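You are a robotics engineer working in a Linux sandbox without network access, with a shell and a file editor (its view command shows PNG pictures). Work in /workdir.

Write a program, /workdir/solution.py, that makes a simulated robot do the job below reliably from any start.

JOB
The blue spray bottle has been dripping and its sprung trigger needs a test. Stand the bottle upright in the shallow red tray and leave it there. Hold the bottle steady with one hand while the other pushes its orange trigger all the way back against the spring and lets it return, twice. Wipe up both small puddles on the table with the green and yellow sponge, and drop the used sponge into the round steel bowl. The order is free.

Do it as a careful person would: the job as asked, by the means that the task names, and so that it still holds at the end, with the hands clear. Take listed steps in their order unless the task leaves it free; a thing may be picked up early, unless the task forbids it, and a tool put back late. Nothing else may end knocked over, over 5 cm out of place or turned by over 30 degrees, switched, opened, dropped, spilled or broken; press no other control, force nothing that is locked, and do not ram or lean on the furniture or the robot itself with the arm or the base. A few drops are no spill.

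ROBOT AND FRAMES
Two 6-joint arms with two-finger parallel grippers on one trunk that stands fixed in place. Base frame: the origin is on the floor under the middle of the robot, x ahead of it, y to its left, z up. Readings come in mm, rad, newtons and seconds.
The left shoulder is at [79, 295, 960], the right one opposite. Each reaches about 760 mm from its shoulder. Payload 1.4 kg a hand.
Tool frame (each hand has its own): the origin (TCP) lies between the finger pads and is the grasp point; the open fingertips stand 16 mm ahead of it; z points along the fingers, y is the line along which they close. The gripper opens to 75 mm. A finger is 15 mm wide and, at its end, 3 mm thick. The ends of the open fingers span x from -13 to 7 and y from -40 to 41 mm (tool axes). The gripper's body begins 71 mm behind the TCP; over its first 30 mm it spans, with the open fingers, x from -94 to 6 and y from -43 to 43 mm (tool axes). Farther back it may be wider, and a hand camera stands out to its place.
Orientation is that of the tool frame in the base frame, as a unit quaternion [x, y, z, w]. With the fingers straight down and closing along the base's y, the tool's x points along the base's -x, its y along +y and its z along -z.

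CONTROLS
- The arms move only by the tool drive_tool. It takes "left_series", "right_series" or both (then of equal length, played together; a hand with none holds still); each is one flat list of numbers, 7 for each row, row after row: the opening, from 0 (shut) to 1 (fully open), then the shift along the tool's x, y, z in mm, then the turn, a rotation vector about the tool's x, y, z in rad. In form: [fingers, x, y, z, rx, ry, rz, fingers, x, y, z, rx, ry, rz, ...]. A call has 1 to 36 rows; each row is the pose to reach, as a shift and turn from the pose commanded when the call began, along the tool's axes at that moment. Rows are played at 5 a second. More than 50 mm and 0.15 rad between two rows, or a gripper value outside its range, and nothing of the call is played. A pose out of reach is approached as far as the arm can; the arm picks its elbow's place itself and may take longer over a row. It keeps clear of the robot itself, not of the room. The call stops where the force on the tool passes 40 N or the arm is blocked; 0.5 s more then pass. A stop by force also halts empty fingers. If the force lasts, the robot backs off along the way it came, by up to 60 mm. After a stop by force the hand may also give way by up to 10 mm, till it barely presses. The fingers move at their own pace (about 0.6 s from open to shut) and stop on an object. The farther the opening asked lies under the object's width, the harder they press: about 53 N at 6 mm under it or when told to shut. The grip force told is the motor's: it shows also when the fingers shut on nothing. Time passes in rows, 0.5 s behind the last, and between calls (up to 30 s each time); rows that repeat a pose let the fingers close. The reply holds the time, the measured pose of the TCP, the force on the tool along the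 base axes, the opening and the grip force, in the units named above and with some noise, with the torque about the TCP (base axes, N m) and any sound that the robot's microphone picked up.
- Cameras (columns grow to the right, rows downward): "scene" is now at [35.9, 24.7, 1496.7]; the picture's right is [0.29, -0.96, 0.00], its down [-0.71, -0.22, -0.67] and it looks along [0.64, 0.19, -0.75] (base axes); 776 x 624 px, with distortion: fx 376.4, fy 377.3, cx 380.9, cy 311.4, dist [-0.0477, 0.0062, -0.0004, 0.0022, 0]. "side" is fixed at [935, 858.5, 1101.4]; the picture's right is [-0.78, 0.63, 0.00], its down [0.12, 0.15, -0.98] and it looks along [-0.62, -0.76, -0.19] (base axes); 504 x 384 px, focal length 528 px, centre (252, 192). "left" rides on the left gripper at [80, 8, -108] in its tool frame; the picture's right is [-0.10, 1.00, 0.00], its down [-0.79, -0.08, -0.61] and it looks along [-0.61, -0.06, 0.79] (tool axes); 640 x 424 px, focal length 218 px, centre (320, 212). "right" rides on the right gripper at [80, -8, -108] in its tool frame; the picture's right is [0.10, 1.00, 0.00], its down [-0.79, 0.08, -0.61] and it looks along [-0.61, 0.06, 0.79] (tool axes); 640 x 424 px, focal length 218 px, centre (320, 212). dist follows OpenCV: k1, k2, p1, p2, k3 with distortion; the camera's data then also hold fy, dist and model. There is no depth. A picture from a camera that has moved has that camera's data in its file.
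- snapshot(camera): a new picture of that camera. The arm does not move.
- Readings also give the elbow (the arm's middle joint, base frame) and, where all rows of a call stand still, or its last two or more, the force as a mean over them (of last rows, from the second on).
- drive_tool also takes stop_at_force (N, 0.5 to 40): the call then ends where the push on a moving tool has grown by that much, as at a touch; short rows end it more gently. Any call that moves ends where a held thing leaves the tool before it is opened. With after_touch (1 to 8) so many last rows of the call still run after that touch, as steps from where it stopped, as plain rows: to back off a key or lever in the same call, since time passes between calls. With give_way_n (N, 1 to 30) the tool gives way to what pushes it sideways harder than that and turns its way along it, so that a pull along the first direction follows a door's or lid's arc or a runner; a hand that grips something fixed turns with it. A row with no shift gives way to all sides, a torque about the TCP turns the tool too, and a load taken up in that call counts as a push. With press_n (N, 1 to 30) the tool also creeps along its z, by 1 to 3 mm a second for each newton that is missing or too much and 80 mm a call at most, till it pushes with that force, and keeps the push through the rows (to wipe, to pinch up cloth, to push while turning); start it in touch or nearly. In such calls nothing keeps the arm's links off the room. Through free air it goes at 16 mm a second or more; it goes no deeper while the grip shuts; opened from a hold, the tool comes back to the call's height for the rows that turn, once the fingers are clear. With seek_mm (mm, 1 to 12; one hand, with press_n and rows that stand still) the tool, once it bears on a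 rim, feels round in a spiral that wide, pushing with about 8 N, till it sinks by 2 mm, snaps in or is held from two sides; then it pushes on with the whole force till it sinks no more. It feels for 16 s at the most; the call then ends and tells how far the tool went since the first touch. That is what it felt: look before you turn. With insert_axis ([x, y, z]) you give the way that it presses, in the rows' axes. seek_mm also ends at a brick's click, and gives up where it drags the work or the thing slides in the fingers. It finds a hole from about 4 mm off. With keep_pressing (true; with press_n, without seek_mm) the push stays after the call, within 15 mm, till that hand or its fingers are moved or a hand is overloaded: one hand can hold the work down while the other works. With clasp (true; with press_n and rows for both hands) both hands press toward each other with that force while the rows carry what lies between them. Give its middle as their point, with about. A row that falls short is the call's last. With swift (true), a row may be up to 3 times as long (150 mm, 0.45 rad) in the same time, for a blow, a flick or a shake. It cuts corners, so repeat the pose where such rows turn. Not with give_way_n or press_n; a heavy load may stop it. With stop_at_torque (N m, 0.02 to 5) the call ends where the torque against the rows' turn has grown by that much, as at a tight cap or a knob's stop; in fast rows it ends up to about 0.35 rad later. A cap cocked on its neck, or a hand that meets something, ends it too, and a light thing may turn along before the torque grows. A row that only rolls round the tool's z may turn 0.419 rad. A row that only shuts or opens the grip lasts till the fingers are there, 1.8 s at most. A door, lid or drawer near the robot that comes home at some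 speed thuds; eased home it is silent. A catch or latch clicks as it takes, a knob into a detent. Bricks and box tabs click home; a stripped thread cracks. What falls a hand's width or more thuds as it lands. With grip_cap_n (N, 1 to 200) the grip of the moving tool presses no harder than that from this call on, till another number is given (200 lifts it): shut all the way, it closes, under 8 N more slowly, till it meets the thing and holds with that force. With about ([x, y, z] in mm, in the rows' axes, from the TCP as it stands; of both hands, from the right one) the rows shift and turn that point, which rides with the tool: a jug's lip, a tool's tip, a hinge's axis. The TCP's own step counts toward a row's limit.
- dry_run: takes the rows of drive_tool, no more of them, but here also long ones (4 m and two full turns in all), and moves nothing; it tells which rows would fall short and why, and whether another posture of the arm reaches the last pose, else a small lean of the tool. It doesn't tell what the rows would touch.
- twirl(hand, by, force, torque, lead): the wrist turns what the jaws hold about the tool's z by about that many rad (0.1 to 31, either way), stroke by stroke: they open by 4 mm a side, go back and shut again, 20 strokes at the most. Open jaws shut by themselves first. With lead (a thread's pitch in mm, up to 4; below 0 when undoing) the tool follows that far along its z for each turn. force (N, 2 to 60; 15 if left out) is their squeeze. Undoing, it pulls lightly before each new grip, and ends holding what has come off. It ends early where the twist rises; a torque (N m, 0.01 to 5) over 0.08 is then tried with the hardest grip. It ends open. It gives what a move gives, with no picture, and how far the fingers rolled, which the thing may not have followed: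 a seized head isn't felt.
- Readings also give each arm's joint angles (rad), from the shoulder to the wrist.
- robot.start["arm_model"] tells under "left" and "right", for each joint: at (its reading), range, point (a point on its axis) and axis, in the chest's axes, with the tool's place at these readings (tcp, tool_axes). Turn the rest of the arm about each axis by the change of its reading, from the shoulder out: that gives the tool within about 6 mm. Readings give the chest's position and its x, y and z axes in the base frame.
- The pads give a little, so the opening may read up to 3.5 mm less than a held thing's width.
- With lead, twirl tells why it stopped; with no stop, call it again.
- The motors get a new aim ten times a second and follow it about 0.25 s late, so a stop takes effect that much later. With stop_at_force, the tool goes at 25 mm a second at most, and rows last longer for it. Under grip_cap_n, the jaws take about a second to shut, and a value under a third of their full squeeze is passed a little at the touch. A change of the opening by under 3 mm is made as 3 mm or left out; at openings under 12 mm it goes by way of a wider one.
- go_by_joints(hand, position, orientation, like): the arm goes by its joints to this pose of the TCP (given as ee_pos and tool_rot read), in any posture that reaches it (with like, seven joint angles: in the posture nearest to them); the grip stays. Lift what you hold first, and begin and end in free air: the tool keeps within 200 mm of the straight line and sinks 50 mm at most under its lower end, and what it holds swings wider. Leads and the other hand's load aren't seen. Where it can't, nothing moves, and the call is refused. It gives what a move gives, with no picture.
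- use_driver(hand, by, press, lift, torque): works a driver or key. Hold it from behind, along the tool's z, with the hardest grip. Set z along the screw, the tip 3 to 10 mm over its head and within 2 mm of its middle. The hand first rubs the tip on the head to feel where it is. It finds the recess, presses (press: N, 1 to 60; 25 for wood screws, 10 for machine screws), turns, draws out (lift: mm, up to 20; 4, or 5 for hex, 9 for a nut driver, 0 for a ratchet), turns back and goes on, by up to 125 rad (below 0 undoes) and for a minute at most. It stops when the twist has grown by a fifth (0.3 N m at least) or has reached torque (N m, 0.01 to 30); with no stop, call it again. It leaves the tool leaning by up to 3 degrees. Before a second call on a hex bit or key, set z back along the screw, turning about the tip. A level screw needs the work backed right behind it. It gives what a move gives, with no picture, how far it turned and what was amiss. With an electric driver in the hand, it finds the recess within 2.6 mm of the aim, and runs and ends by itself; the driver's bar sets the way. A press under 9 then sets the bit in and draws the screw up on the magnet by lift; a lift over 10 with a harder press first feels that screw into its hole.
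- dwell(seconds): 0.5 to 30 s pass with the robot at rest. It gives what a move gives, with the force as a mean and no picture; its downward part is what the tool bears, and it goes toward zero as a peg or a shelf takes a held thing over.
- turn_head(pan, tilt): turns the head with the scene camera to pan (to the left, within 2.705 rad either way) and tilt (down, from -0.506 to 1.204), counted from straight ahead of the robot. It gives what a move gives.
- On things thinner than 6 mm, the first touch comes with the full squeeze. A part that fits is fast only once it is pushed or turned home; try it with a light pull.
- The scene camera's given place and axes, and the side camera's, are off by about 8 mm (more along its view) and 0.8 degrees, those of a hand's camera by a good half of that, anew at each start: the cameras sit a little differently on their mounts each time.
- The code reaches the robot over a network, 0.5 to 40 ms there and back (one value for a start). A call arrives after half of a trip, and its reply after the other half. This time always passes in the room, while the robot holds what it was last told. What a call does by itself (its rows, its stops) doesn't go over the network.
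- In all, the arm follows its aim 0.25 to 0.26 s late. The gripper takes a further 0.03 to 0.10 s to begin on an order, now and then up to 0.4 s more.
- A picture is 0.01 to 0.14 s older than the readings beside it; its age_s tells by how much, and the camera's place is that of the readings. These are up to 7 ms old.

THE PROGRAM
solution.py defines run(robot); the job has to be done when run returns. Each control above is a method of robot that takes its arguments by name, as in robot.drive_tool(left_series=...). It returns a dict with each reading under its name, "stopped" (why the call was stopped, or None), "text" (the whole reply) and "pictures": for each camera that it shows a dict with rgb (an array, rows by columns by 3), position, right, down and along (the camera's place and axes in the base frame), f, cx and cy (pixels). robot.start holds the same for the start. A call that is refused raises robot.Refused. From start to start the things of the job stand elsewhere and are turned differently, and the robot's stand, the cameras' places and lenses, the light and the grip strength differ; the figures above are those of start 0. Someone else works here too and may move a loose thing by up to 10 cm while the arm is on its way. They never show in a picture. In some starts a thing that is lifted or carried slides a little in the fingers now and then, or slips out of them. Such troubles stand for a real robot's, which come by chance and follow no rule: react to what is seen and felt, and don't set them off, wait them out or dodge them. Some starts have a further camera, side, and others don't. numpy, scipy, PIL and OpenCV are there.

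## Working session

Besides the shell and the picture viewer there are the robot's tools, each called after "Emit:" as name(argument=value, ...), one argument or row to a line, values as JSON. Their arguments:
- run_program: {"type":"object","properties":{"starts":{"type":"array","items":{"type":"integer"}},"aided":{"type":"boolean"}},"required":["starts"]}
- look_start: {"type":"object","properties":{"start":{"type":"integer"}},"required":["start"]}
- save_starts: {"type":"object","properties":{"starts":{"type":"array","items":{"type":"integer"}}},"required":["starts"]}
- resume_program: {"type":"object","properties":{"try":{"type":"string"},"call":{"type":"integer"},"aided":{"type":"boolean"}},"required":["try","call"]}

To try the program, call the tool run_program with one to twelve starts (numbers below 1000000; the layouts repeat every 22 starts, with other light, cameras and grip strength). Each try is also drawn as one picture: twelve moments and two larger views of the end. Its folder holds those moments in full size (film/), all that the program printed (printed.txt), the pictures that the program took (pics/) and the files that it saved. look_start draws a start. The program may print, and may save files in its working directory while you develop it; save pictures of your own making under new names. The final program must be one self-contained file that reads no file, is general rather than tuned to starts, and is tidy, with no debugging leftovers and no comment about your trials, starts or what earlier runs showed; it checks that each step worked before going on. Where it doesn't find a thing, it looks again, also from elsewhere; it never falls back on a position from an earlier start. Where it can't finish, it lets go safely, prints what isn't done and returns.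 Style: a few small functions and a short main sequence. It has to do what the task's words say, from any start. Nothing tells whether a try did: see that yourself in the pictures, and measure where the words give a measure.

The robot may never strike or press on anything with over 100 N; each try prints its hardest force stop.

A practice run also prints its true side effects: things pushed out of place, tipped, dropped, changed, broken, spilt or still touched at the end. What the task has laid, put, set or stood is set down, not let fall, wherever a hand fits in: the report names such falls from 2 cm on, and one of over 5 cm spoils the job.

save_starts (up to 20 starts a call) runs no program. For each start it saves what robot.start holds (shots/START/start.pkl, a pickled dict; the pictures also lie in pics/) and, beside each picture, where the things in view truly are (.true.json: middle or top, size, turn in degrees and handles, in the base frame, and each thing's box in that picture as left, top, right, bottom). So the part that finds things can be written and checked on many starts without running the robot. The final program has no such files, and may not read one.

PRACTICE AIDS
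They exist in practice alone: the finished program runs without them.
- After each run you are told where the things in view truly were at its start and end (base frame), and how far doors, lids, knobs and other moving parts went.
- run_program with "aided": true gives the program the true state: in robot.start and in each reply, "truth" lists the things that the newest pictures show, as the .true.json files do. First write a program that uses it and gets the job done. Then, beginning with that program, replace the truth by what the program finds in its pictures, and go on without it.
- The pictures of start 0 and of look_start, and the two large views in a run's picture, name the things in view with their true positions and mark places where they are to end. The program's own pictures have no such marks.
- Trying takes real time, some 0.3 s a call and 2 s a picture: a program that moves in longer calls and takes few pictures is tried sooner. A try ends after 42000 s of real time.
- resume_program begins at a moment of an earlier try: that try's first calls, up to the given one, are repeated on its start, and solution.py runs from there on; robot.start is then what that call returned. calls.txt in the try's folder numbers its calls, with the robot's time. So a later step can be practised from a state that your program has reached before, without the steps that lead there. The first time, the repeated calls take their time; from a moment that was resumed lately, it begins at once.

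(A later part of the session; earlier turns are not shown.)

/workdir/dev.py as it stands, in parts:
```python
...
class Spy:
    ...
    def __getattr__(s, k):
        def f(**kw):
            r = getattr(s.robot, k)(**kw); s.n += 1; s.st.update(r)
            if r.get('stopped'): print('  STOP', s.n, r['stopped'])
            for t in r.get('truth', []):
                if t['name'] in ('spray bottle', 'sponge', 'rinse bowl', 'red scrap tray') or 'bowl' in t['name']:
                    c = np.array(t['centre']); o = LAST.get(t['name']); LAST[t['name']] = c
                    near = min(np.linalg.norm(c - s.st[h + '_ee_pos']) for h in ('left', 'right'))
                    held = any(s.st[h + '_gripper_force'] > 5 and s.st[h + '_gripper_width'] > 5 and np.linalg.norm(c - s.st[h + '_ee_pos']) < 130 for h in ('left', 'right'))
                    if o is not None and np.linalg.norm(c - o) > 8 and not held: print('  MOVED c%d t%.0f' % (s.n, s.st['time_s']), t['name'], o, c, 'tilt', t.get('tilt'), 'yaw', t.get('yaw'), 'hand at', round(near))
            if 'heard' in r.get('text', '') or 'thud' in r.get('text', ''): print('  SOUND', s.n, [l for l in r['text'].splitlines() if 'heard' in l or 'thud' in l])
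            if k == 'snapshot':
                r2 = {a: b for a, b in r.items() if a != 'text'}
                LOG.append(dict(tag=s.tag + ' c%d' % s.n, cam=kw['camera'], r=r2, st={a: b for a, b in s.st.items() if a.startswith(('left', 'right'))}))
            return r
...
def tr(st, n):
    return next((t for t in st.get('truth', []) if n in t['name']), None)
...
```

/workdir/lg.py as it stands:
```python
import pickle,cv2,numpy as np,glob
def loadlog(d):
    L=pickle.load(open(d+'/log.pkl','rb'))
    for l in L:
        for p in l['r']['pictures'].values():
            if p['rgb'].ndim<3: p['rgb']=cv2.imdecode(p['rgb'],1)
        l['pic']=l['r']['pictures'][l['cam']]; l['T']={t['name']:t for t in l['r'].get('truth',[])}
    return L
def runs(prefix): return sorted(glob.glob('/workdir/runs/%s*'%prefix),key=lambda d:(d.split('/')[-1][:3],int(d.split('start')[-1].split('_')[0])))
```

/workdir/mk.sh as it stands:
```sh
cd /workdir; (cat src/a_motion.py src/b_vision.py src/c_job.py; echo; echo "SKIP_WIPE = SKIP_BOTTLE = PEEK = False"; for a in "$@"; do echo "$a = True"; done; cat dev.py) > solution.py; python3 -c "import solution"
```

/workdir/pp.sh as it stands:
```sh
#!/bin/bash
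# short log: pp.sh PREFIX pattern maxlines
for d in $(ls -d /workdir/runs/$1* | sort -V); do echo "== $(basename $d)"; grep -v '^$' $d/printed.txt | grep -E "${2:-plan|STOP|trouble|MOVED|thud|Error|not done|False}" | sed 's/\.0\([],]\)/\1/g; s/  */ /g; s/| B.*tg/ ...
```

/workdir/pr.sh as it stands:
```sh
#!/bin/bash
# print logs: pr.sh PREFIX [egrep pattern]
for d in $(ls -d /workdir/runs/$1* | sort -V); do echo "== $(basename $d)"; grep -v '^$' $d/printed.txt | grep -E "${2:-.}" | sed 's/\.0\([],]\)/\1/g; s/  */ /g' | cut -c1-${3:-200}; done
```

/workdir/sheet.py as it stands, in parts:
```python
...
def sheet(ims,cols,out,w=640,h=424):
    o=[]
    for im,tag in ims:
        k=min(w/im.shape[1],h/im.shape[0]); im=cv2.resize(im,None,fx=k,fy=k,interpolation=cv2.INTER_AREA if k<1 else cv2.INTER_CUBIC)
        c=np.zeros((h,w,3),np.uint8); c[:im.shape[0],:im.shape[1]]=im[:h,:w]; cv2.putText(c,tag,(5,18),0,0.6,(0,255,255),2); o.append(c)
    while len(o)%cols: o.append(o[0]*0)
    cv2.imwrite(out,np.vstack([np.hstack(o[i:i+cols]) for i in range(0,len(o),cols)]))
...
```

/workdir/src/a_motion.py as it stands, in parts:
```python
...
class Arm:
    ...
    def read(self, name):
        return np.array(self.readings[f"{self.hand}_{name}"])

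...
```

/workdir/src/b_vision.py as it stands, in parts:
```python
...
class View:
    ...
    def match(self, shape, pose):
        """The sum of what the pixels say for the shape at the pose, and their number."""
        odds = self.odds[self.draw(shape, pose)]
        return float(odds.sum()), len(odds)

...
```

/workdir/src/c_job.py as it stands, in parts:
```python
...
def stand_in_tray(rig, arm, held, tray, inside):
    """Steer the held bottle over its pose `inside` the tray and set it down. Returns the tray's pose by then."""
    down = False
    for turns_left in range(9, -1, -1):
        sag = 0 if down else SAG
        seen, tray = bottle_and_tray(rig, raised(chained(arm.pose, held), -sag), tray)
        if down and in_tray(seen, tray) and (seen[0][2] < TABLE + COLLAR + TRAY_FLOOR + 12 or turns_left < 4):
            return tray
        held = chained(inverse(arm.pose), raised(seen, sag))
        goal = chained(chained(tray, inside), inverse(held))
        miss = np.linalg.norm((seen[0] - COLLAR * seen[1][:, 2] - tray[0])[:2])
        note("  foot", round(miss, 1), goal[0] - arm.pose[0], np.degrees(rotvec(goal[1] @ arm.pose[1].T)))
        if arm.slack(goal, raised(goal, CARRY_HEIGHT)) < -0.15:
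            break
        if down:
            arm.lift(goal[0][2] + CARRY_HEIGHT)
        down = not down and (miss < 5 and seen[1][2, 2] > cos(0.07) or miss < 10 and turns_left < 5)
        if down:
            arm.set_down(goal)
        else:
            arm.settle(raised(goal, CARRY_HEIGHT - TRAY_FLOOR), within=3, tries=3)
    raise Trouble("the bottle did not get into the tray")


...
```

```bash
cd /workdir && sed -i 's/CARRY_HEIGHT)) < -0.15:/CARRY_HEIGHT)) < -0.05:/' src/c_job.py && sed -i 's/near < 130/near < 140/; s/< 130 for h/< 145 for h/' dev.py && bash mk.sh && cat exp_moved.py >> solution.py && python3 -c "import solution"
```

```text
(no output)
```

Emit:
run_program(
  starts=[1013,1003,1014,1018,1020,1032,201,210],
  aided=true,
)

```text
start 1013: the program ran to its end; ended at 235 s after 209 calls; force stops 0; side effects: none; picture: runs/029_start1013/film.png
truly, at the start (base frame, mm): spray bottle middle [453.0, -205.0, 872.0], turned -164.0 degrees; red scrap tray middle [473.0, -83.0, 771.0], turned 156.0 degrees; glass cleaner bottle trigger middle [483.0, -196.0, 940.0], turned to -0.0 degrees (shut 0.0, open 20.0); sponge middle [405.0, 180.0, 776.0]; rinse bowl middle [435.0, 344.0, 791.0], turned 175.0 degrees; steel dish middle [450.0, -550.0, 771.0], turned -90.0 degrees; pierced flasher leaf middle [451.0, -550.0, 765.0], turned -88.0 degrees; spoilt leaf middle [480.0, -67.0, 765.0], turned 164.0 degrees; spoilt leaf middle [466.0, -100.0, 765.0], turned -11.0 degrees
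truly, at the end (base frame, mm): spray bottle middle [483.0, -87.0, 877.0], turned 157.0 degrees; red scrap tray middle [473.0, -83.0, 771.0], turned 156.0 degrees; glass cleaner bottle trigger middle [511.0, -98.0, 945.0], turned to -0.0 degrees (shut 0.0, open 20.0); sponge middle [439.0, 344.0, 780.0]; rinse bowl middle [435.0, 344.0, 791.0], turned 175.0 degrees; steel dish middle [450.0, -550.0, 771.0], turned -90.0 degrees; pierced flasher leaf middle [451.0, -550.0, 765.0], turned -88.0 degrees
truly, parts that move: glass cleaner bottle trigger turns from 0 (shut) to 20 (open) degrees: -0 at the start, -0 to 20 on the way, -0 at the end; left tackle box latch turns from 0 (shut) to 80 (open) degrees: -0 at the start, -0 to -0 on the way, -0 at the end

start 1003: the program ran to its end; ended at 249 s after 214 calls; force stops 0; side effects: none; picture: runs/029_start1003/film.png
truly, at the start (base frame, mm): spray bottle middle [452.0, -385.0, 872.0], turned -31.0 degrees; red scrap tray middle [497.0, -189.0, 771.0], turned -58.0 degrees; glass cleaner bottle trigger middle [425.0, -369.0, 940.0], turned to -0.0 degrees (shut 0.0, open 20.0); sponge middle [373.0, 118.0, 776.0]; rinse bowl middle [427.0, 381.0, 791.0], turned 8.0 degrees; spoilt leaf middle [482.0, -198.0, 765.0], turned -50.0 degrees; spoilt leaf middle [513.0, -179.0, 765.0], turned 136.0 degrees; marker pen middle [666.0, -94.0, 779.0], turned -169.0 degrees; marker cap middle [675.0, -146.0, 780.0], turned -169.0 degrees
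truly, at the end (base frame, mm): spray bottle middle [505.0, -194.0, 877.0], turned -59.0 degrees; red scrap tray middle [497.0, -189.0, 771.0], turned -58.0 degrees; glass cleaner bottle trigger middle [490.0, -168.0, 945.0], turned to -0.0 degrees (shut 0.0, open 20.0); sponge middle [427.0, 378.0, 780.0]; rinse bowl middle [427.0, 381.0, 791.0], turned 8.0 degrees; steel dish middle [450.0, -600.0, 771.0], turned -90.0 degrees; pierced flasher leaf middle [451.0, -600.0, 765.0], turned -88.0 degrees; spoilt leaf middle [482.0, -198.0, 764.0], turned -50.0 degrees
truly, parts that move: glass cleaner bottle trigger turns from 0 (shut) to 20 (open) degrees: -0 at the start, -0 to 20 on the way, -0 at the end

start 1014: the program ran to its end; ended at 203 s after 168 calls; force stops 0; side effects: none; picture: runs/029_start1014/film.png
truly, at the start (base frame, mm): spray bottle middle [516.0, -228.0, 872.0], turned 164.0 degrees; red scrap tray middle [507.0, -100.0, 771.0], turned -159.0 degrees; glass cleaner bottle trigger middle [546.0, -236.0, 940.0], turned to -0.0 degrees (shut 0.0, open 20.0); sponge middle [356.0, 116.0, 776.0]; rinse bowl middle [442.0, 424.0, 791.0], turned -62.0 degrees; steel dish middle [450.0, -550.0, 771.0], turned -90.0 degrees; pierced flasher leaf middle [451.0, -550.0, 765.0], turned -88.0 degrees; spoilt leaf middle [501.0, -84.0, 765.0], turned -151.0 degrees; spoilt leaf middle [514.0, -117.0, 765.0], turned 34.0 degrees
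truly, at the end (base frame, mm): spray bottle middle [526.0, -94.0, 877.0], turned -150.0 degrees; red scrap tray middle [508.0, -100.0, 771.0], turned -159.0 degrees; glass cleaner bottle trigger middle [553.0, -79.0, 945.0], turned to -0.0 degrees (shut 0.0, open 20.0); sponge middle [452.0, 416.0, 783.0]; rinse bowl middle [442.0, 424.0, 791.0], turned -62.0 degrees; steel dish middle [450.0, -550.0, 771.0], turned -90.0 degrees; pierced flasher leaf middle [451.0, -550.0, 765.0], turned -88.0 degrees
truly, parts that move: glass cleaner bottle trigger turns from 0 (shut) to 20 (open) degrees: -0 at the start, -0 to 20 on the way, -0 at the end; left tackle box latch turns from 0 (shut) to 80 (open) degrees: -0 at the start, -0 to -0 on the way, -0 at the end

start 1018: the program ran to its end; ended at 254 s after 198 calls; force stops 0; side effects: none; picture: runs/029_start1018/film.png
truly, at the start (base frame, mm): spray bottle middle [368.0, -321.0, 872.0], turned 87.0 degrees; red scrap tray middle [373.0, -153.0, 771.0], turned 162.0 degrees; glass cleaner bottle trigger middle [366.0, -351.0, 940.0], turned to -0.0 degrees (shut 0.0, open 20.0); sponge middle [388.0, 119.0, 776.0]; rinse bowl middle [410.0, 340.0, 791.0], turned 168.0 degrees; spoilt leaf middle [367.0, -171.0, 765.0], turned -5.0 degrees; spoilt leaf middle [378.0, -137.0, 765.0], turned 170.0 degrees; marker pen middle [616.0, -94.0, 779.0], turned -169.0 degrees; marker cap middle [625.0, -146.0, 780.0], turned -169.0 degrees; rough flasher leaf middle [615.0, 234.0, 761.0], turned -70.0 degrees; smooth flasher leaf middle [625.0, 306.0, 761.0], turned -98.0 degrees
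truly, at the end (base frame, mm): spray bottle middle [369.0, -150.0, 877.0], turned -7.0 degrees; red scrap tray middle [374.0, -151.0, 771.0], turned 161.0 degrees; glass cleaner bottle trigger middle [338.0, -146.0, 945.0], turned to -0.0 degrees (shut 0.0, open 20.0); sponge middle [410.0, 353.0, 782.0]; rinse bowl middle [410.0, 340.0, 791.0], turned 168.0 degrees; steel dish middle [400.0, -600.0, 771.0], turned -90.0 degrees; pierced flasher leaf middle [401.0, -600.0, 765.0], turned -88.0 degrees; spoilt leaf middle [369.0, -169.0, 764.0], turned -5.0 degrees; spoilt leaf middle [380.0, -134.0, 764.0], turned 170.0 degrees
truly, parts that move: glass cleaner bottle trigger turns from 0 (shut) to 20 (open) degrees: -0 at the start, -0 to 20 on the way, -0 at the end; left tackle box latch turns from 0 (shut) to 80 (open) degrees: -0 at the start, -0 to -0 on the way, -0 at the end

start 1020: the program ran to its end; ended at 245 s after 200 calls; force stops 0; side effects: none; picture: runs/029_start1020/film.png
truly, at the start (base frame, mm): spray bottle middle [440.0, -346.0, 872.0], turned 66.0 degrees; red scrap tray middle [410.0, -84.0, 771.0], turned -11.0 degrees; glass cleaner bottle trigger middle [427.0, -374.0, 940.0], turned to -0.0 degrees (shut 0.0, open 20.0); sponge middle [389.0, 169.0, 776.0]; rinse bowl middle [454.0, 399.0, 791.0], turned -176.0 degrees; spoilt leaf middle [407.0, -101.0, 765.0], turned -3.0 degrees; spoilt leaf middle [413.0, -66.0, 765.0], turned -178.0 degrees; marker cap middle [675.0, -96.0, 780.0], turned -169.0 degrees; marker pen middle [666.0, -44.0, 779.0], turned -169.0 degrees
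truly, at the end (base frame, mm): spray bottle middle [418.0, -77.0, 877.0], turned -1.0 degrees; red scrap tray middle [412.0, -83.0, 771.0], turned -12.0 degrees; glass cleaner bottle trigger middle [388.0, -76.0, 945.0], turned to -0.0 degrees (shut 0.0, open 20.0); sponge middle [457.0, 401.0, 781.0]; rinse bowl middle [454.0, 399.0, 791.0], turned -176.0 degrees; steel dish middle [450.0, -550.0, 771.0], turned -90.0 degrees; pierced flasher leaf middle [451.0, -550.0, 765.0], turned -88.0 degrees
truly, parts that move: glass cleaner bottle trigger turns from 0 (shut) to 20 (open) degrees: -0 at the start, -0 to 20 on the way, -0 at the end; left tackle box latch turns from 0 (shut) to 80 (open) degrees: -0 at the start, -0 to -0 on the way, -0 at the end

start 1032: the program ran to its end; ended at 244 s after 205 calls; force stops 0; side effects: none; picture: runs/029_start1032/film.png
truly, at the start (base frame, mm): spray bottle middle [513.0, -359.0, 872.0], turned 0.0 degrees; red scrap tray middle [488.0, -134.0, 771.0], turned -160.0 degrees; glass cleaner bottle trigger middle [483.0, -359.0, 940.0], turned to -0.0 degrees (shut 0.0, open 20.0); sponge middle [444.0, 143.0, 776.0]; rinse bowl middle [423.0, 363.0, 791.0], turned -28.0 degrees; steel dish middle [450.0, -600.0, 771.0], turned -90.0 degrees; pierced flasher leaf middle [451.0, -600.0, 765.0], turned -88.0 degrees; spoilt leaf middle [482.0, -118.0, 765.0], turned -152.0 degrees; spoilt leaf middle [495.0, -152.0, 765.0], turned 33.0 degrees
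truly, at the end (base frame, mm): spray bottle middle [497.0, -133.0, 877.0], turned 20.0 degrees; red scrap tray middle [490.0, -133.0, 771.0], turned -161.0 degrees; glass cleaner bottle trigger middle [469.0, -143.0, 945.0], turned to -0.0 degrees (shut 0.0, open 20.0); sponge middle [421.0, 368.0, 780.0]; rinse bowl middle [423.0, 363.0, 791.0], turned -28.0 degrees; steel dish middle [450.0, -600.0, 771.0], turned -90.0 degrees; pierced flasher leaf middle [451.0, -600.0, 765.0], turned -88.0 degrees
truly, parts that move: glass cleaner bottle trigger turns from 0 (shut) to 20 (open) degrees: -0 at the start, -0 to 20 on the way, -0 at the end; left tackle box latch turns from 0 (shut) to 80 (open) degrees: -0 at the start, -0 to -0 on the way, -0 at the end

start 201: the program ran to its end; ended at 240 s after 204 calls; force stops 0; side effects: none; picture: runs/029_start201/film.png
truly, at the start (base frame, mm): spray bottle middle [443.0, -241.0, 872.0], turned -76.0 degrees; red scrap tray middle [445.0, -55.0, 771.0], turned -23.0 degrees; glass cleaner bottle trigger middle [436.0, -211.0, 940.0], turned to -0.0 degrees (shut 0.0, open 20.0); sponge middle [358.0, 232.0, 776.0]; rinse bowl middle [446.0, 446.0, 791.0], turned -47.0 degrees; steel dish middle [450.0, -500.0, 771.0], turned -90.0 degrees; pierced flasher leaf middle [451.0, -500.0, 765.0], turned -88.0 degrees; spoilt leaf middle [452.0, -38.0, 765.0], turned 171.0 degrees; spoilt leaf middle [438.0, -71.0, 765.0], turned -15.0 degrees; rough flasher leaf middle [665.0, 334.0, 761.0], turned -70.0 degrees; iron stand middle [645.0, -505.0, 787.0], turned -90.0 degrees
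truly, at the end (base frame, mm): spray bottle middle [438.0, -53.0, 877.0], turned -33.0 degrees; red scrap tray middle [445.0, -55.0, 771.0], turned -23.0 degrees; glass cleaner bottle trigger middle [412.0, -36.0, 945.0], turned to -0.0 degrees (shut 0.0, open 20.0); sponge middle [517.0, 429.0, 780.0]; rinse bowl middle [519.0, 430.0, 791.0], turned -45.0 degrees; steel dish middle [450.0, -500.0, 771.0], turned -90.0 degrees; pierced flasher leaf middle [451.0, -500.0, 765.0], turned -88.0 degrees
truly, parts that move: glass cleaner bottle trigger turns from 0 (shut) to 20 (open) degrees: -0 at the start, -0 to 20 on the way, -0 at the end; left tackle box latch turns from 0 (shut) to 80 (open) degrees: -0 at the start, -0 to -0 on the way, -0 at the end

start 210: the program ran to its end; ended at 207 s after 168 calls; force stops 0; side effects: none; picture: runs/029_start210/film.png
truly, at the start (base frame, mm): spray bottle middle [470.0, -283.0, 872.0], turned 97.0 degrees; red scrap tray middle [529.0, -93.0, 771.0], turned 76.0 degrees; glass cleaner bottle trigger middle [474.0, -313.0, 940.0], turned to -0.0 degrees (shut 0.0, open 20.0); sponge middle [373.0, 183.0, 776.0]; rinse bowl middle [469.0, 407.0, 791.0], turned 91.0 degrees; steel dish middle [450.0, -550.0, 771.0], turned -90.0 degrees; pierced flasher leaf middle [451.0, -550.0, 765.0], turned -88.0 degrees; spoilt leaf middle [511.0, -89.0, 765.0], turned -91.0 degrees; spoilt leaf middle [546.0, -97.0, 765.0], turned 84.0 degrees
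truly, at the end (base frame, mm): spray bottle middle [554.0, -79.0, 877.0], turned -104.0 degrees; red scrap tray middle [542.0, -96.0, 771.0], turned 74.0 degrees; glass cleaner bottle trigger middle [562.0, -50.0, 945.0], turned to -0.0 degrees (shut 0.0, open 20.0); sponge middle [471.0, 409.0, 780.0]; rinse bowl middle [469.0, 407.0, 791.0], turned 91.0 degrees; steel dish middle [450.0, -550.0, 771.0], turned -90.0 degrees; pierced flasher leaf middle [451.0, -550.0, 765.0], turned -88.0 degrees
truly, parts that move: glass cleaner bottle trigger turns from 0 (shut) to 20 (open) degrees: -0 at the start, -0 to 20 on the way, -0 at the end; right tackle box latch turns from 0 (shut) to 80 (open) degrees: -0 at the start, -0 to -0 on the way, -0 at the end; left tackle box latch turns from 0 (shut) to 80 (open) degrees: -0 at the start, -0 to -0 on the way, -0 at the end
```

```bash
cd /workdir && ./pp.sh 029_start201 "FAKE|plan|trouble|STOP|MOVED|thud|False|bowl \[.*\] [0-9-]" 40; ./pr.sh 029_start210 | tail -32 | sed 's/array//g' | cut -c1-170;  ./pp.sh 029 "left \[a|False|STOP|trouble: [^t]|trouble: the [^t]" 5
```

```text
== 029_start201
 FAKE bowl [-16.4 78 0 ] -28
 FAKE sponge [31.8 75.2 0 ] 9
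 MOVED c8 t11 rinse bowl [446 446 791] [519 430 791] tilt 0 yaw -45.0 hand at 196
trouble: the thing is no longer where it was seen
 FAKE bowl [-16.4 78 0 ] -28
c52 p9 t77 bowl [487.6 502 760 ] -0.1
c58 p11 t84 bowl [504 424 760] 0.47
 FAKE bottle [50 28.1 0 ] 24
 FAKE tray [72.1 20.7 0 ] -24
c67 p14 t93 plan right hold 9 twist 0 to [440 132 930] 180 spot inf None 1.02 181 
trouble: the thing is no longer where it was seen
 FAKE tray [72.1 20.7 0 ] -24
c74 p16 t106 plan right hold 8 twist 3 to [404 96 930] 180 spot inf None 1.82 199 
c122 p29 t154 plan left hold 7 twist 0 to [430.6 -64.7 934 ] 148 tray 0.3 first 0.53 181 
c83 p18 t115 reached [ 1.6 -0.7 -0.8] | B [470, -283, 872] 97.0 tilt 0 z 760.0
c85 p19 t116 held [ 0.7 0.1 -0.6] [ 0.3 -3.2 -0.4] | B [473, -283, 873] 117.0 tilt 0 z 760.0
c91 p20 t121 carry [-0.4 -0.1 0.3] [ 0.1 -1.2 -0.3] 50 | B [473, -283, 922] 117.0 tilt 1 z 809.0
c92 p21 t121 carry [-1.2 -0.1 1. ] [ 0.2 -2.4 -0.5] 50 | B [473, -283, 922] 117.0 tilt 1 z 809.0
c94 p22 t123 carry [-1.9 0.1 1.6] [-0.1 -3.3 -0.4] 43 | B [481, -267, 917] 136.0 tilt 3 z 802.0
c96 p23 t125 carry [-3.5 -0.1 2.5] [ 0. -3.8 0.3] 40 | B [490, -240, 915] 156.0 tilt 2 z 801.0
c98 p24 t127 carry [-1.7 0.4 1.3] [-0. -3.6 0.7] 40 | B [501, -205, 916] 176.0 tilt 2 z 803.0
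c101 p25 t129 carry [-1.2 -0.1 1.1] [ 0. -3.3 0.4] 42 | B [516, -180, 919] -165.0 tilt 2 z 805.0
c103 p26 t131 carry [-2.6 0.1 1.9] [-0.1 -3.6 0.2] 50 | B [531, -155, 927] -146.0 tilt 3 z 812.0
c105 p27 t133 carry [-2. 0.4 1.8] [-0. -3.5 0.2] 49 | B [541, -131, 927] -126.0 tilt 3 z 813.0
c108 p29 t135 aim 0.43 [ 545.8 -119.6 982.4] [-24.2 16. 0. ] [-2.3 -2.2 73.6] | B [552, -107, 927] -107.0 tilt 4 z 813.0 T [529, -93]
c108 p29 t135 foot 39.2 [-20.4 22.8 -52.4] [0.5 2.9 3. ] | B [552, -107, 927] -107.0 tilt 4 z 813.0
c112 p30 t141 aim 0.43 [521.9 -96.3 971.5] [0. 0. 0.] [-0.1 0.4 76.3] | B [527, -84, 915] -104.0 tilt 2 z 802.0 T [529, -93]
c112 p30 t141 foot 2.9 [ 2. -0.4 -41.4] [ 0.3 -0.2 0.3] | B [527, -84, 915] -104.0 tilt 2 z 802.0
c120 p30 t149 down [41.4 35.7 28. 14.6 8.3 3.6 3.4 3.1 2.7] [-0.9 0.5 2.7] | B [528, -82, 878] -104.0 tilt 2 z 764.0 T [529, -93]
c121 p31 t149 aim 0.42 [520.3 -94.4 936.2] [0. 0. 0.] [-0.9 -0.8 75.7] | B [528, -82, 878] -104.0 tilt 2 z 764.0 T [529, -93]
c123 p32 t156 reach left [-0.6 4.2 8.1] [ 2.2 -1.2 2.6] 0.72 | B [528, -82, 878] -104.0 tilt 2 z 764.0
c126 p33 t158 reach left [5.5 0.3 3.1] [-1. -0.6 1.1] 0.71 | B [529, -82, 878] -104.0 tilt 2 z 764.0
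c132 p34 t163 reach left [-0. 0.7 0.6] [-0.4 -0.5 0.5] 0.7 | B [529, -82, 878] -104.0 tilt 2 z 764.0
c136 p34 t168 reached [1.2 1.3 0.5] | B [539, -83, 879] -104.0 tilt 4 z 764.0
 SOUND 137 ['heard: click']
c137 p34 t170 pinch 50.2 31.0 True | B [539, -80, 879] -104.0 tilt 4 z 764.0 tg 20.0
c142 p35 t174 reach left [16.5 3.2 12.1] [ 1.6 -2. 5.3] 0.73 | B [540, -83, 879] -104.0 tilt 4 z 764.0
c146 p36 t178 reach left [-1.2 1.7 -0.7] [-0.3 -1. 0. ] 0.73 | B [540, -83, 879] -104.0 tilt 4 z 764.0
c151 p37 t182 reach left [-1.1 -1.1 0.5] [-0. -0.2 0.6] 0.7 | B [540, -83, 879] -104.0 tilt 4 z 764.0
 MOVED c154 t186 red scrap tray [532. -93. 771.] [540. -96. 771.] tilt 0 yaw 74.0 hand at 156
c158 p37 t189 reached [-0.7 -0.3 2.3] | B [548, -86, 879] -104.0 tilt 5 z 764.0
 SOUND 159 ['heard: click']
c159 p37 t191 pinch 49.6 32.3 True | B [547, -79, 881] -104.0 tilt 5 z 765.0 tg 20.0
 MOVED c164 t201 spray bottle [545. -81. 879.] [554. -79. 877.] tilt 0 yaw -104.0 hand at 102
c168 p38 t207 bottle [553.3 -92.6 930. ] 75 tray [ 538.1 -100.5 760. ] 71 | B [554, -79, 877] -104.0 tilt 0 z 765.0
calls 168 real 466
== 029_start201
== 029_start210
== 029_start1003
== 029_start1013
== 029_start1014
== 029_start1018
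trouble: the bottle or the tray is out of reach
== 029_start1020
== 029_start1032
```

```bash
cd /workdir && cat > t48.py <<'E'
import re,sys,numpy as np
from lg import runs
def B(l):
    m=re.search(r'\| B \[([^\]]*)\] (\S+) tilt (\S+)',l); return np.array(eval('['+m[1]+']')),float(m[2]),float(m[3])
for r in sum([runs(a) for a in sys.argv[1:]],[]):
    L=[l for l in open(r+'/printed.txt').read().splitlines() if re.match(r'c\d+ p\d+ t\d+ (reach|pinch|plan)',l)]
    o=[]
    for i,l in enumerate(L):
        if ' plan ' in l: plan=re.search(r'plan (\w)\w+ hold (\d)',l).groups()
        if ' pinch ' in l and ' reached' in L[i-1]:
            a,b,c=B(L[i-2]),B(L[i-1]),B(l); u=np.radians(a[1]+180); R=np.array([[np.cos(u),np.sin(u)],[-np.sin(u),np.cos(u)]])
            o.append('%s%s h%d in%s t%d sq%s t%d'%(*plan,(a[1]+360)%360-180,np.round(R@(b[0]-a[0])[:2]).astype(int),b[2],np.round(R@(c[0]-b[0])[:2]).astype(int),c[2]))
    print(r[-13:].replace('start',''),' | '.join(o).replace('  ',' '))
E
python3 t48.py 019 028 029; ./pp.sh 029_start1018 "FAKE|plan|trouble|bottle \[" 12
```

```text
ns/019_4 r7 h-180 in[0 0] t5 sq[-1 1] t5 | r7 h-180 in[0 0] t5 sq[ 1 -1] t5
s/019_13 l9 h179 in[0 0] t0 sq[0 0] t0 | l9 h179 in[0 0] t0 sq[0 0] t0
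s/019_17 r8 h-137 in[0 0] t2 sq[0 1] t2 | r8 h-137 in[0 0] t2 sq[0 0] t2
s/019_18 l4 h0 in[0 0] t0 sq[2 2] t0 | l4 h1 in[0 0] t0 sq[2 2] t1 | l4 h2 in[0 0] t1 sq[1 1] t1 | l4 h3 in[0 0] t1 sq[1 0] t1 | l4 h2 in[0 0] t0 sq[3 2] t1 | l4 h3 in[0 0] t1 sq[1 1] t1 | l4 h3 in[-1 0] t1 sq[2 1] t1 | l4 h4 in[0 0] t2 sq[0 0] t2 | l4 h-17 in[0 0] t0 sq[2 2] t1 | l4 h-16 in[0 0] t0 sq[1 0] t1 | l4 h-16 in[0 0] t1 sq[2 0] t1 | l4 h4 in[0 0] t0 sq[3 2] t0 | l4 h5 in[ 0 -1] t1 sq[1 1] t1 | l4 h6 in[0 0] t1 sq[1 1] t1 | l4 h6 in[ 0 -1] t2 sq[0 0] t2 | l4 h-16 in[0 0] t0 sq[2 1] t0 | l4 h6 in[0 0] t0 sq[3 2] t0 | l4 h7 in[0 0] t1 sq[2 1] t1 | l4 h8 in[-1 0] t1 sq[2 1] t1 | l4 h8 in[0 0] t2 sq[1 1] t2 | l3 h-77 in[0 0] t1 sq[ 5 -1] t1 | l3 h-78 in[0 0] t1 sq[ 5 -2] t2 | l3 h-79 in[0 0] t2 sq[ 1 -1] t2 | l3 h-79 in[0 0] t2 sq[ 1 -1] t3 | l4 h-78 in[0 0] t0 sq[ 3 -2] t0 | l4 h-79 in[0 0] t1 sq[ 1 -1] t0 | l4 h-79 in[0 0] t0 sq[ 1 -1] t1 | l4 h-79 in[0 0] t1 sq[ 1 -1] t1 | l3 h-1 in[0 0] t1 sq[4 1] t1 | l3 h0 in[0 0] t1 sq[3 1] t1 | l3 h1 in[0 0] t1 sq[2 1] t2 | l3 h1 in[0 0] t2 sq[1 0] t2 | l2 h-20 in[0 0] t0 sq[7 2] t1 | l4 h-41 in[0 0] t0 sq[1 0] t0 | l4 h-19 in[0 0] t0 sq[2 1] t1 | l4 h1 in[0 0] t0 sq[2 2] t0 | l4 h2 in[0 0] t0 sq[1 1] t1
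s/019_19 r8 h-152 in[-1 0] t3 sq[ 0 -1] t3 | r8 h-152 in[0 0] t3 sq[0 0] t3
/019_201 r7 h-179 in[0 0] t1 sq[-1 0] t1 | r7 h-180 in[0 0] t1 sq[0 0] t1
/019_205 r3 h82 in[ 0 -1] t1 sq[5 0] t2 | r3 h82 in[0 0] t2 sq[ 2 -2] t2
/019_210 r3 h76 in[ 0 -1] t1 sq[4 1] t2 | r3 h76 in[0 0] t2 sq[4 0] t3
/019_227 r3 h86 in[0 0] t1 sq[5 0] t2 | r3 h86 in[0 0] t1 sq[4 1] t2
/019_236 r7 h178 in[0 0] t1 sq[-2 -1] t1 | r7 h178 in[0 0] t2 sq[ 0 -1] t2
/019_251 r8 h-109 in[0 0] t0 sq[1 0] t0 | r8 h-109 in[0 0] t0 sq[1 0] t0
/019_264 r3 h3 in[0 0] t1 sq[ 2 -1] t1 | r3 h3 in[0 0] t0 sq[ 1 -1] t0
028_1003 r8 h-162 in[0 0] t0 sq[1 0] t1 | r8 h-162 in[0 0] t0 sq[ 2 -2] t1
028_1008 l9 h178 in[-1 -1] t0 sq[1 1] t0 | l9 h178 in[-1 -1] t0 sq[1 0] t0
028_1009 r8 h-148 in[0 0] t3 sq[ 0 -1] t3 | r8 h-147 in[0 0] t3 sq[-1 -1] t3
028_1012 r3 h4 in[ 0 -4] t0 sq[ 1 -3] t1 | r3 h5 in[ 0 -1] t0 sq[ 2 -2] t0
028_1013 r2 h16 in[ 5 -24] t4 sq[5 8] t3 | r2 h16 in[ 16 -11] t6 sq[ 4 10] t5 | r2 h18 in[ -4 -15] t7 sq[ 1 -4] t7 | r2 h15 in[ 3 -26] t9 sq[5 9] t7 | r2 h15 in[ 0 -4] t0 sq[ 4 -2] t1
028_1017 l8 h176 in[ 0 -1] t0 sq[1 1] t0 | l8 h176 in[ 0 -1] t0 sq[1 1] t0
028_1023 l8 h-175 in[0 0] t0 sq[0 1] t0 | l8 h-175 in[ 0 -1] t0 sq[0 1] t0
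028_1026 r9 h-178 in[0 0] t0 sq[ 0 -1] t0 | r9 h-178 in[0 0] t0 sq[ 0 -1] t0
/029_201 l7 h-179 in[0 0] t0 sq[0 0] t0 | l7 h-179 in[ 0 -1] t0 sq[1 1] t0
/029_210 r3 h76 in[ 1 -10] t4 sq[3 1] t4 | r3 h76 in[-1 -8] t5 sq[7 3] t5
029_1003 r7 h-159 in[0 0] t1 sq[ 2 -2] t0 | r7 h-158 in[0 0] t1 sq[1 0] t1
029_1013 r2 h16 in[ 0 -6] t0 sq[ 2 -1] t1 | r2 h16 in[ 0 -2] t0 sq[ 3 -2] t1
029_1014 r3 h30 in[ 0 -2] t2 sq[1 0] t2 | r3 h30 in[ 0 -2] t2 sq[ 2 -1] t2
029_1018 r6 h173 in[-1 0] t1 sq[ 2 -1] t0 | r6 h173 in[0 0] t1 sq[ 2 -1] t0
029_1020 r7 h179 in[0 0] t1 sq[ 0 -2] t1 | r7 h179 in[ 0 -1] t2 sq[ 1 -1] t2
029_1032 r8 h-161 in[0 0] t1 sq[1 0] t1 | r8 h-161 in[0 0] t2 sq[ 1 -1] t1
== 029_start1018
 FAKE bowl [-12.4 -34.5 0 ] -1
 FAKE sponge [-9.8 40.4 0 ] -15
trouble: the thing is no longer where it was seen
 FAKE bowl [-12.4 -34.5 0 ] -1
 FAKE bottle [ 61.9 -10.4 0 ] -28
 FAKE tray [47.2 57.2 0 ] 18
c63 p14 t90 bottle [ 434.9 -319 930 ] -121 tray [426.2 -92.3 760 ] 0 
c63 p14 t90 plan right hold 7 twist 0 to [426.2 -92.3 934 ] -180 tray 0.0 first 0.24 235 
trouble: the thing is no longer where it was seen
 FAKE tray [47.2 57.2 0 ] 18
c70 p16 t105 bottle [ 373.3 -308.6 930 ] -92 tray [427.6 -93 760 ] 0 
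c70 p16 t105 plan right hold 7 twist 2 to [427.6 -93 934 ] 180 tray 0.0 then 1.05 217 
```

```bash
cd /workdir && bash mk.sh && cat >> solution.py <<'E'

def _run(robot):
    for c in ("left", "right", "scene"): robot.snapshot(camera=c)
    try: robot.snapshot(camera="side")
    except Exception as e: print(e)
    print(robot.st['left_ee_pos'], robot.st['left_ft_force'], robot.st['right_ee_pos'], tr(robot.st, 'spray bottle'))
E
```

```text
(no output)
```

Emit:
resume_program(
  try="029_start210",
  call=136,
  aided=true,
)

```text
start 210: the program ran to its end; ended at 168 s after 4 calls; force stops 0; side effects: spray is still touched; picture: runs/030_start210/film.png
truly, at the start (base frame, mm): spray bottle middle [470.0, -283.0, 872.0], turned 97.0 degrees; red scrap tray middle [529.0, -93.0, 771.0], turned 76.0 degrees; glass cleaner bottle trigger middle [474.0, -313.0, 940.0], turned to -0.0 degrees (shut 0.0, open 20.0); sponge middle [373.0, 183.0, 776.0]; rinse bowl middle [469.0, 407.0, 791.0], turned 91.0 degrees; steel dish middle [450.0, -550.0, 771.0], turned -90.0 degrees; pierced flasher leaf middle [451.0, -550.0, 765.0], turned -88.0 degrees; spoilt leaf middle [511.0, -89.0, 765.0], turned -91.0 degrees; spoilt leaf middle [546.0, -97.0, 765.0], turned 84.0 degrees
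truly, at the end (base frame, mm): spray bottle middle [539.0, -83.0, 879.0], turned -104.0 degrees; red scrap tray middle [531.0, -93.0, 771.0], turned 76.0 degrees; glass cleaner bottle trigger middle [541.0, -54.0, 947.0], turned to -0.0 degrees (shut 0.0, open 20.0); sponge middle [471.0, 409.0, 780.0]; rinse bowl middle [469.0, 407.0, 791.0], turned 91.0 degrees; spoilt leaf middle [515.0, -89.0, 765.0], turned -91.0 degrees; marker pen middle [666.0, -44.0, 779.0], turned -169.0 degrees; marker cap middle [675.0, -96.0, 780.0], turned -169.0 degrees; teak board middle [750.0, -165.0, 766.0], turned -90.0 degrees; green disc middle [805.0, -55.0, 773.0], turned -78.0 degrees; marked disc middle [750.0, -250.0, 773.0], turned -90.0 degrees; spindle cover middle [815.0, 135.0, 788.0], turned -90.0 degrees; spare disc middle [815.0, 135.0, 771.0], turned -16.0 degrees; spare disc middle [815.0, 135.0, 770.0], turned -53.0 degrees; spare disc middle [815.0, 135.0, 769.0], turned -90.0 degrees; disc spindle middle [815.0, 135.0, 782.0], turned -90.0 degrees
truly, parts that move: glass cleaner bottle trigger turns from 0 (shut) to 20 (open) degrees: -0 at the start, -0 to -0 on the way, -0 at the end; right tackle box latch turns from 0 (shut) to 80 (open) degrees: -0 at the start, -0 to -0 on the way, -0 at the end; left tackle box latch turns from 0 (shut) to 80 (open) degrees: -0 at the start, -0 to -0 on the way, -0 at the end
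```

```bash
cd /workdir && ./pr.sh 030 | cut -c1-200; python3 - <<'E'
from lg import *; from sheet import sheet; import numpy as np
L=loadlog('runs/030_start210'); print([l['cam'] for l in L])
g=lambda im:np.uint8(255*(im[:,:,::-1]/255.)**.55)
ims=[(g(L[0]['pic']['rgb'][60:330,160:480]),'left'),(g(L[1]['pic']['rgb'][0:300,140:500]),'right'),(g(L[2]['pic']['rgb'][150:340,330:520]),'scene')]
if len(L)>3: ims.append((g(L[3]['pic']['rgb'][60:260,60:320]),'side'))
sheet(ims,2,'v/b.png',760,600)
E
```

```text
== 030_start210
[526.8, -77.2, 927.3] [-4.8, 4.4, 3.1] [533.7, -90.3, 972.2] {'name': 'spray bottle', 'centre': [539, -83, 879], 'size': [99, 52, 225], 'yaw': -104, 'tilt': 4, 'foot_top_z': [764, 993]}
calls 4 real 3
['left', 'right', 'scene', 'side']
```

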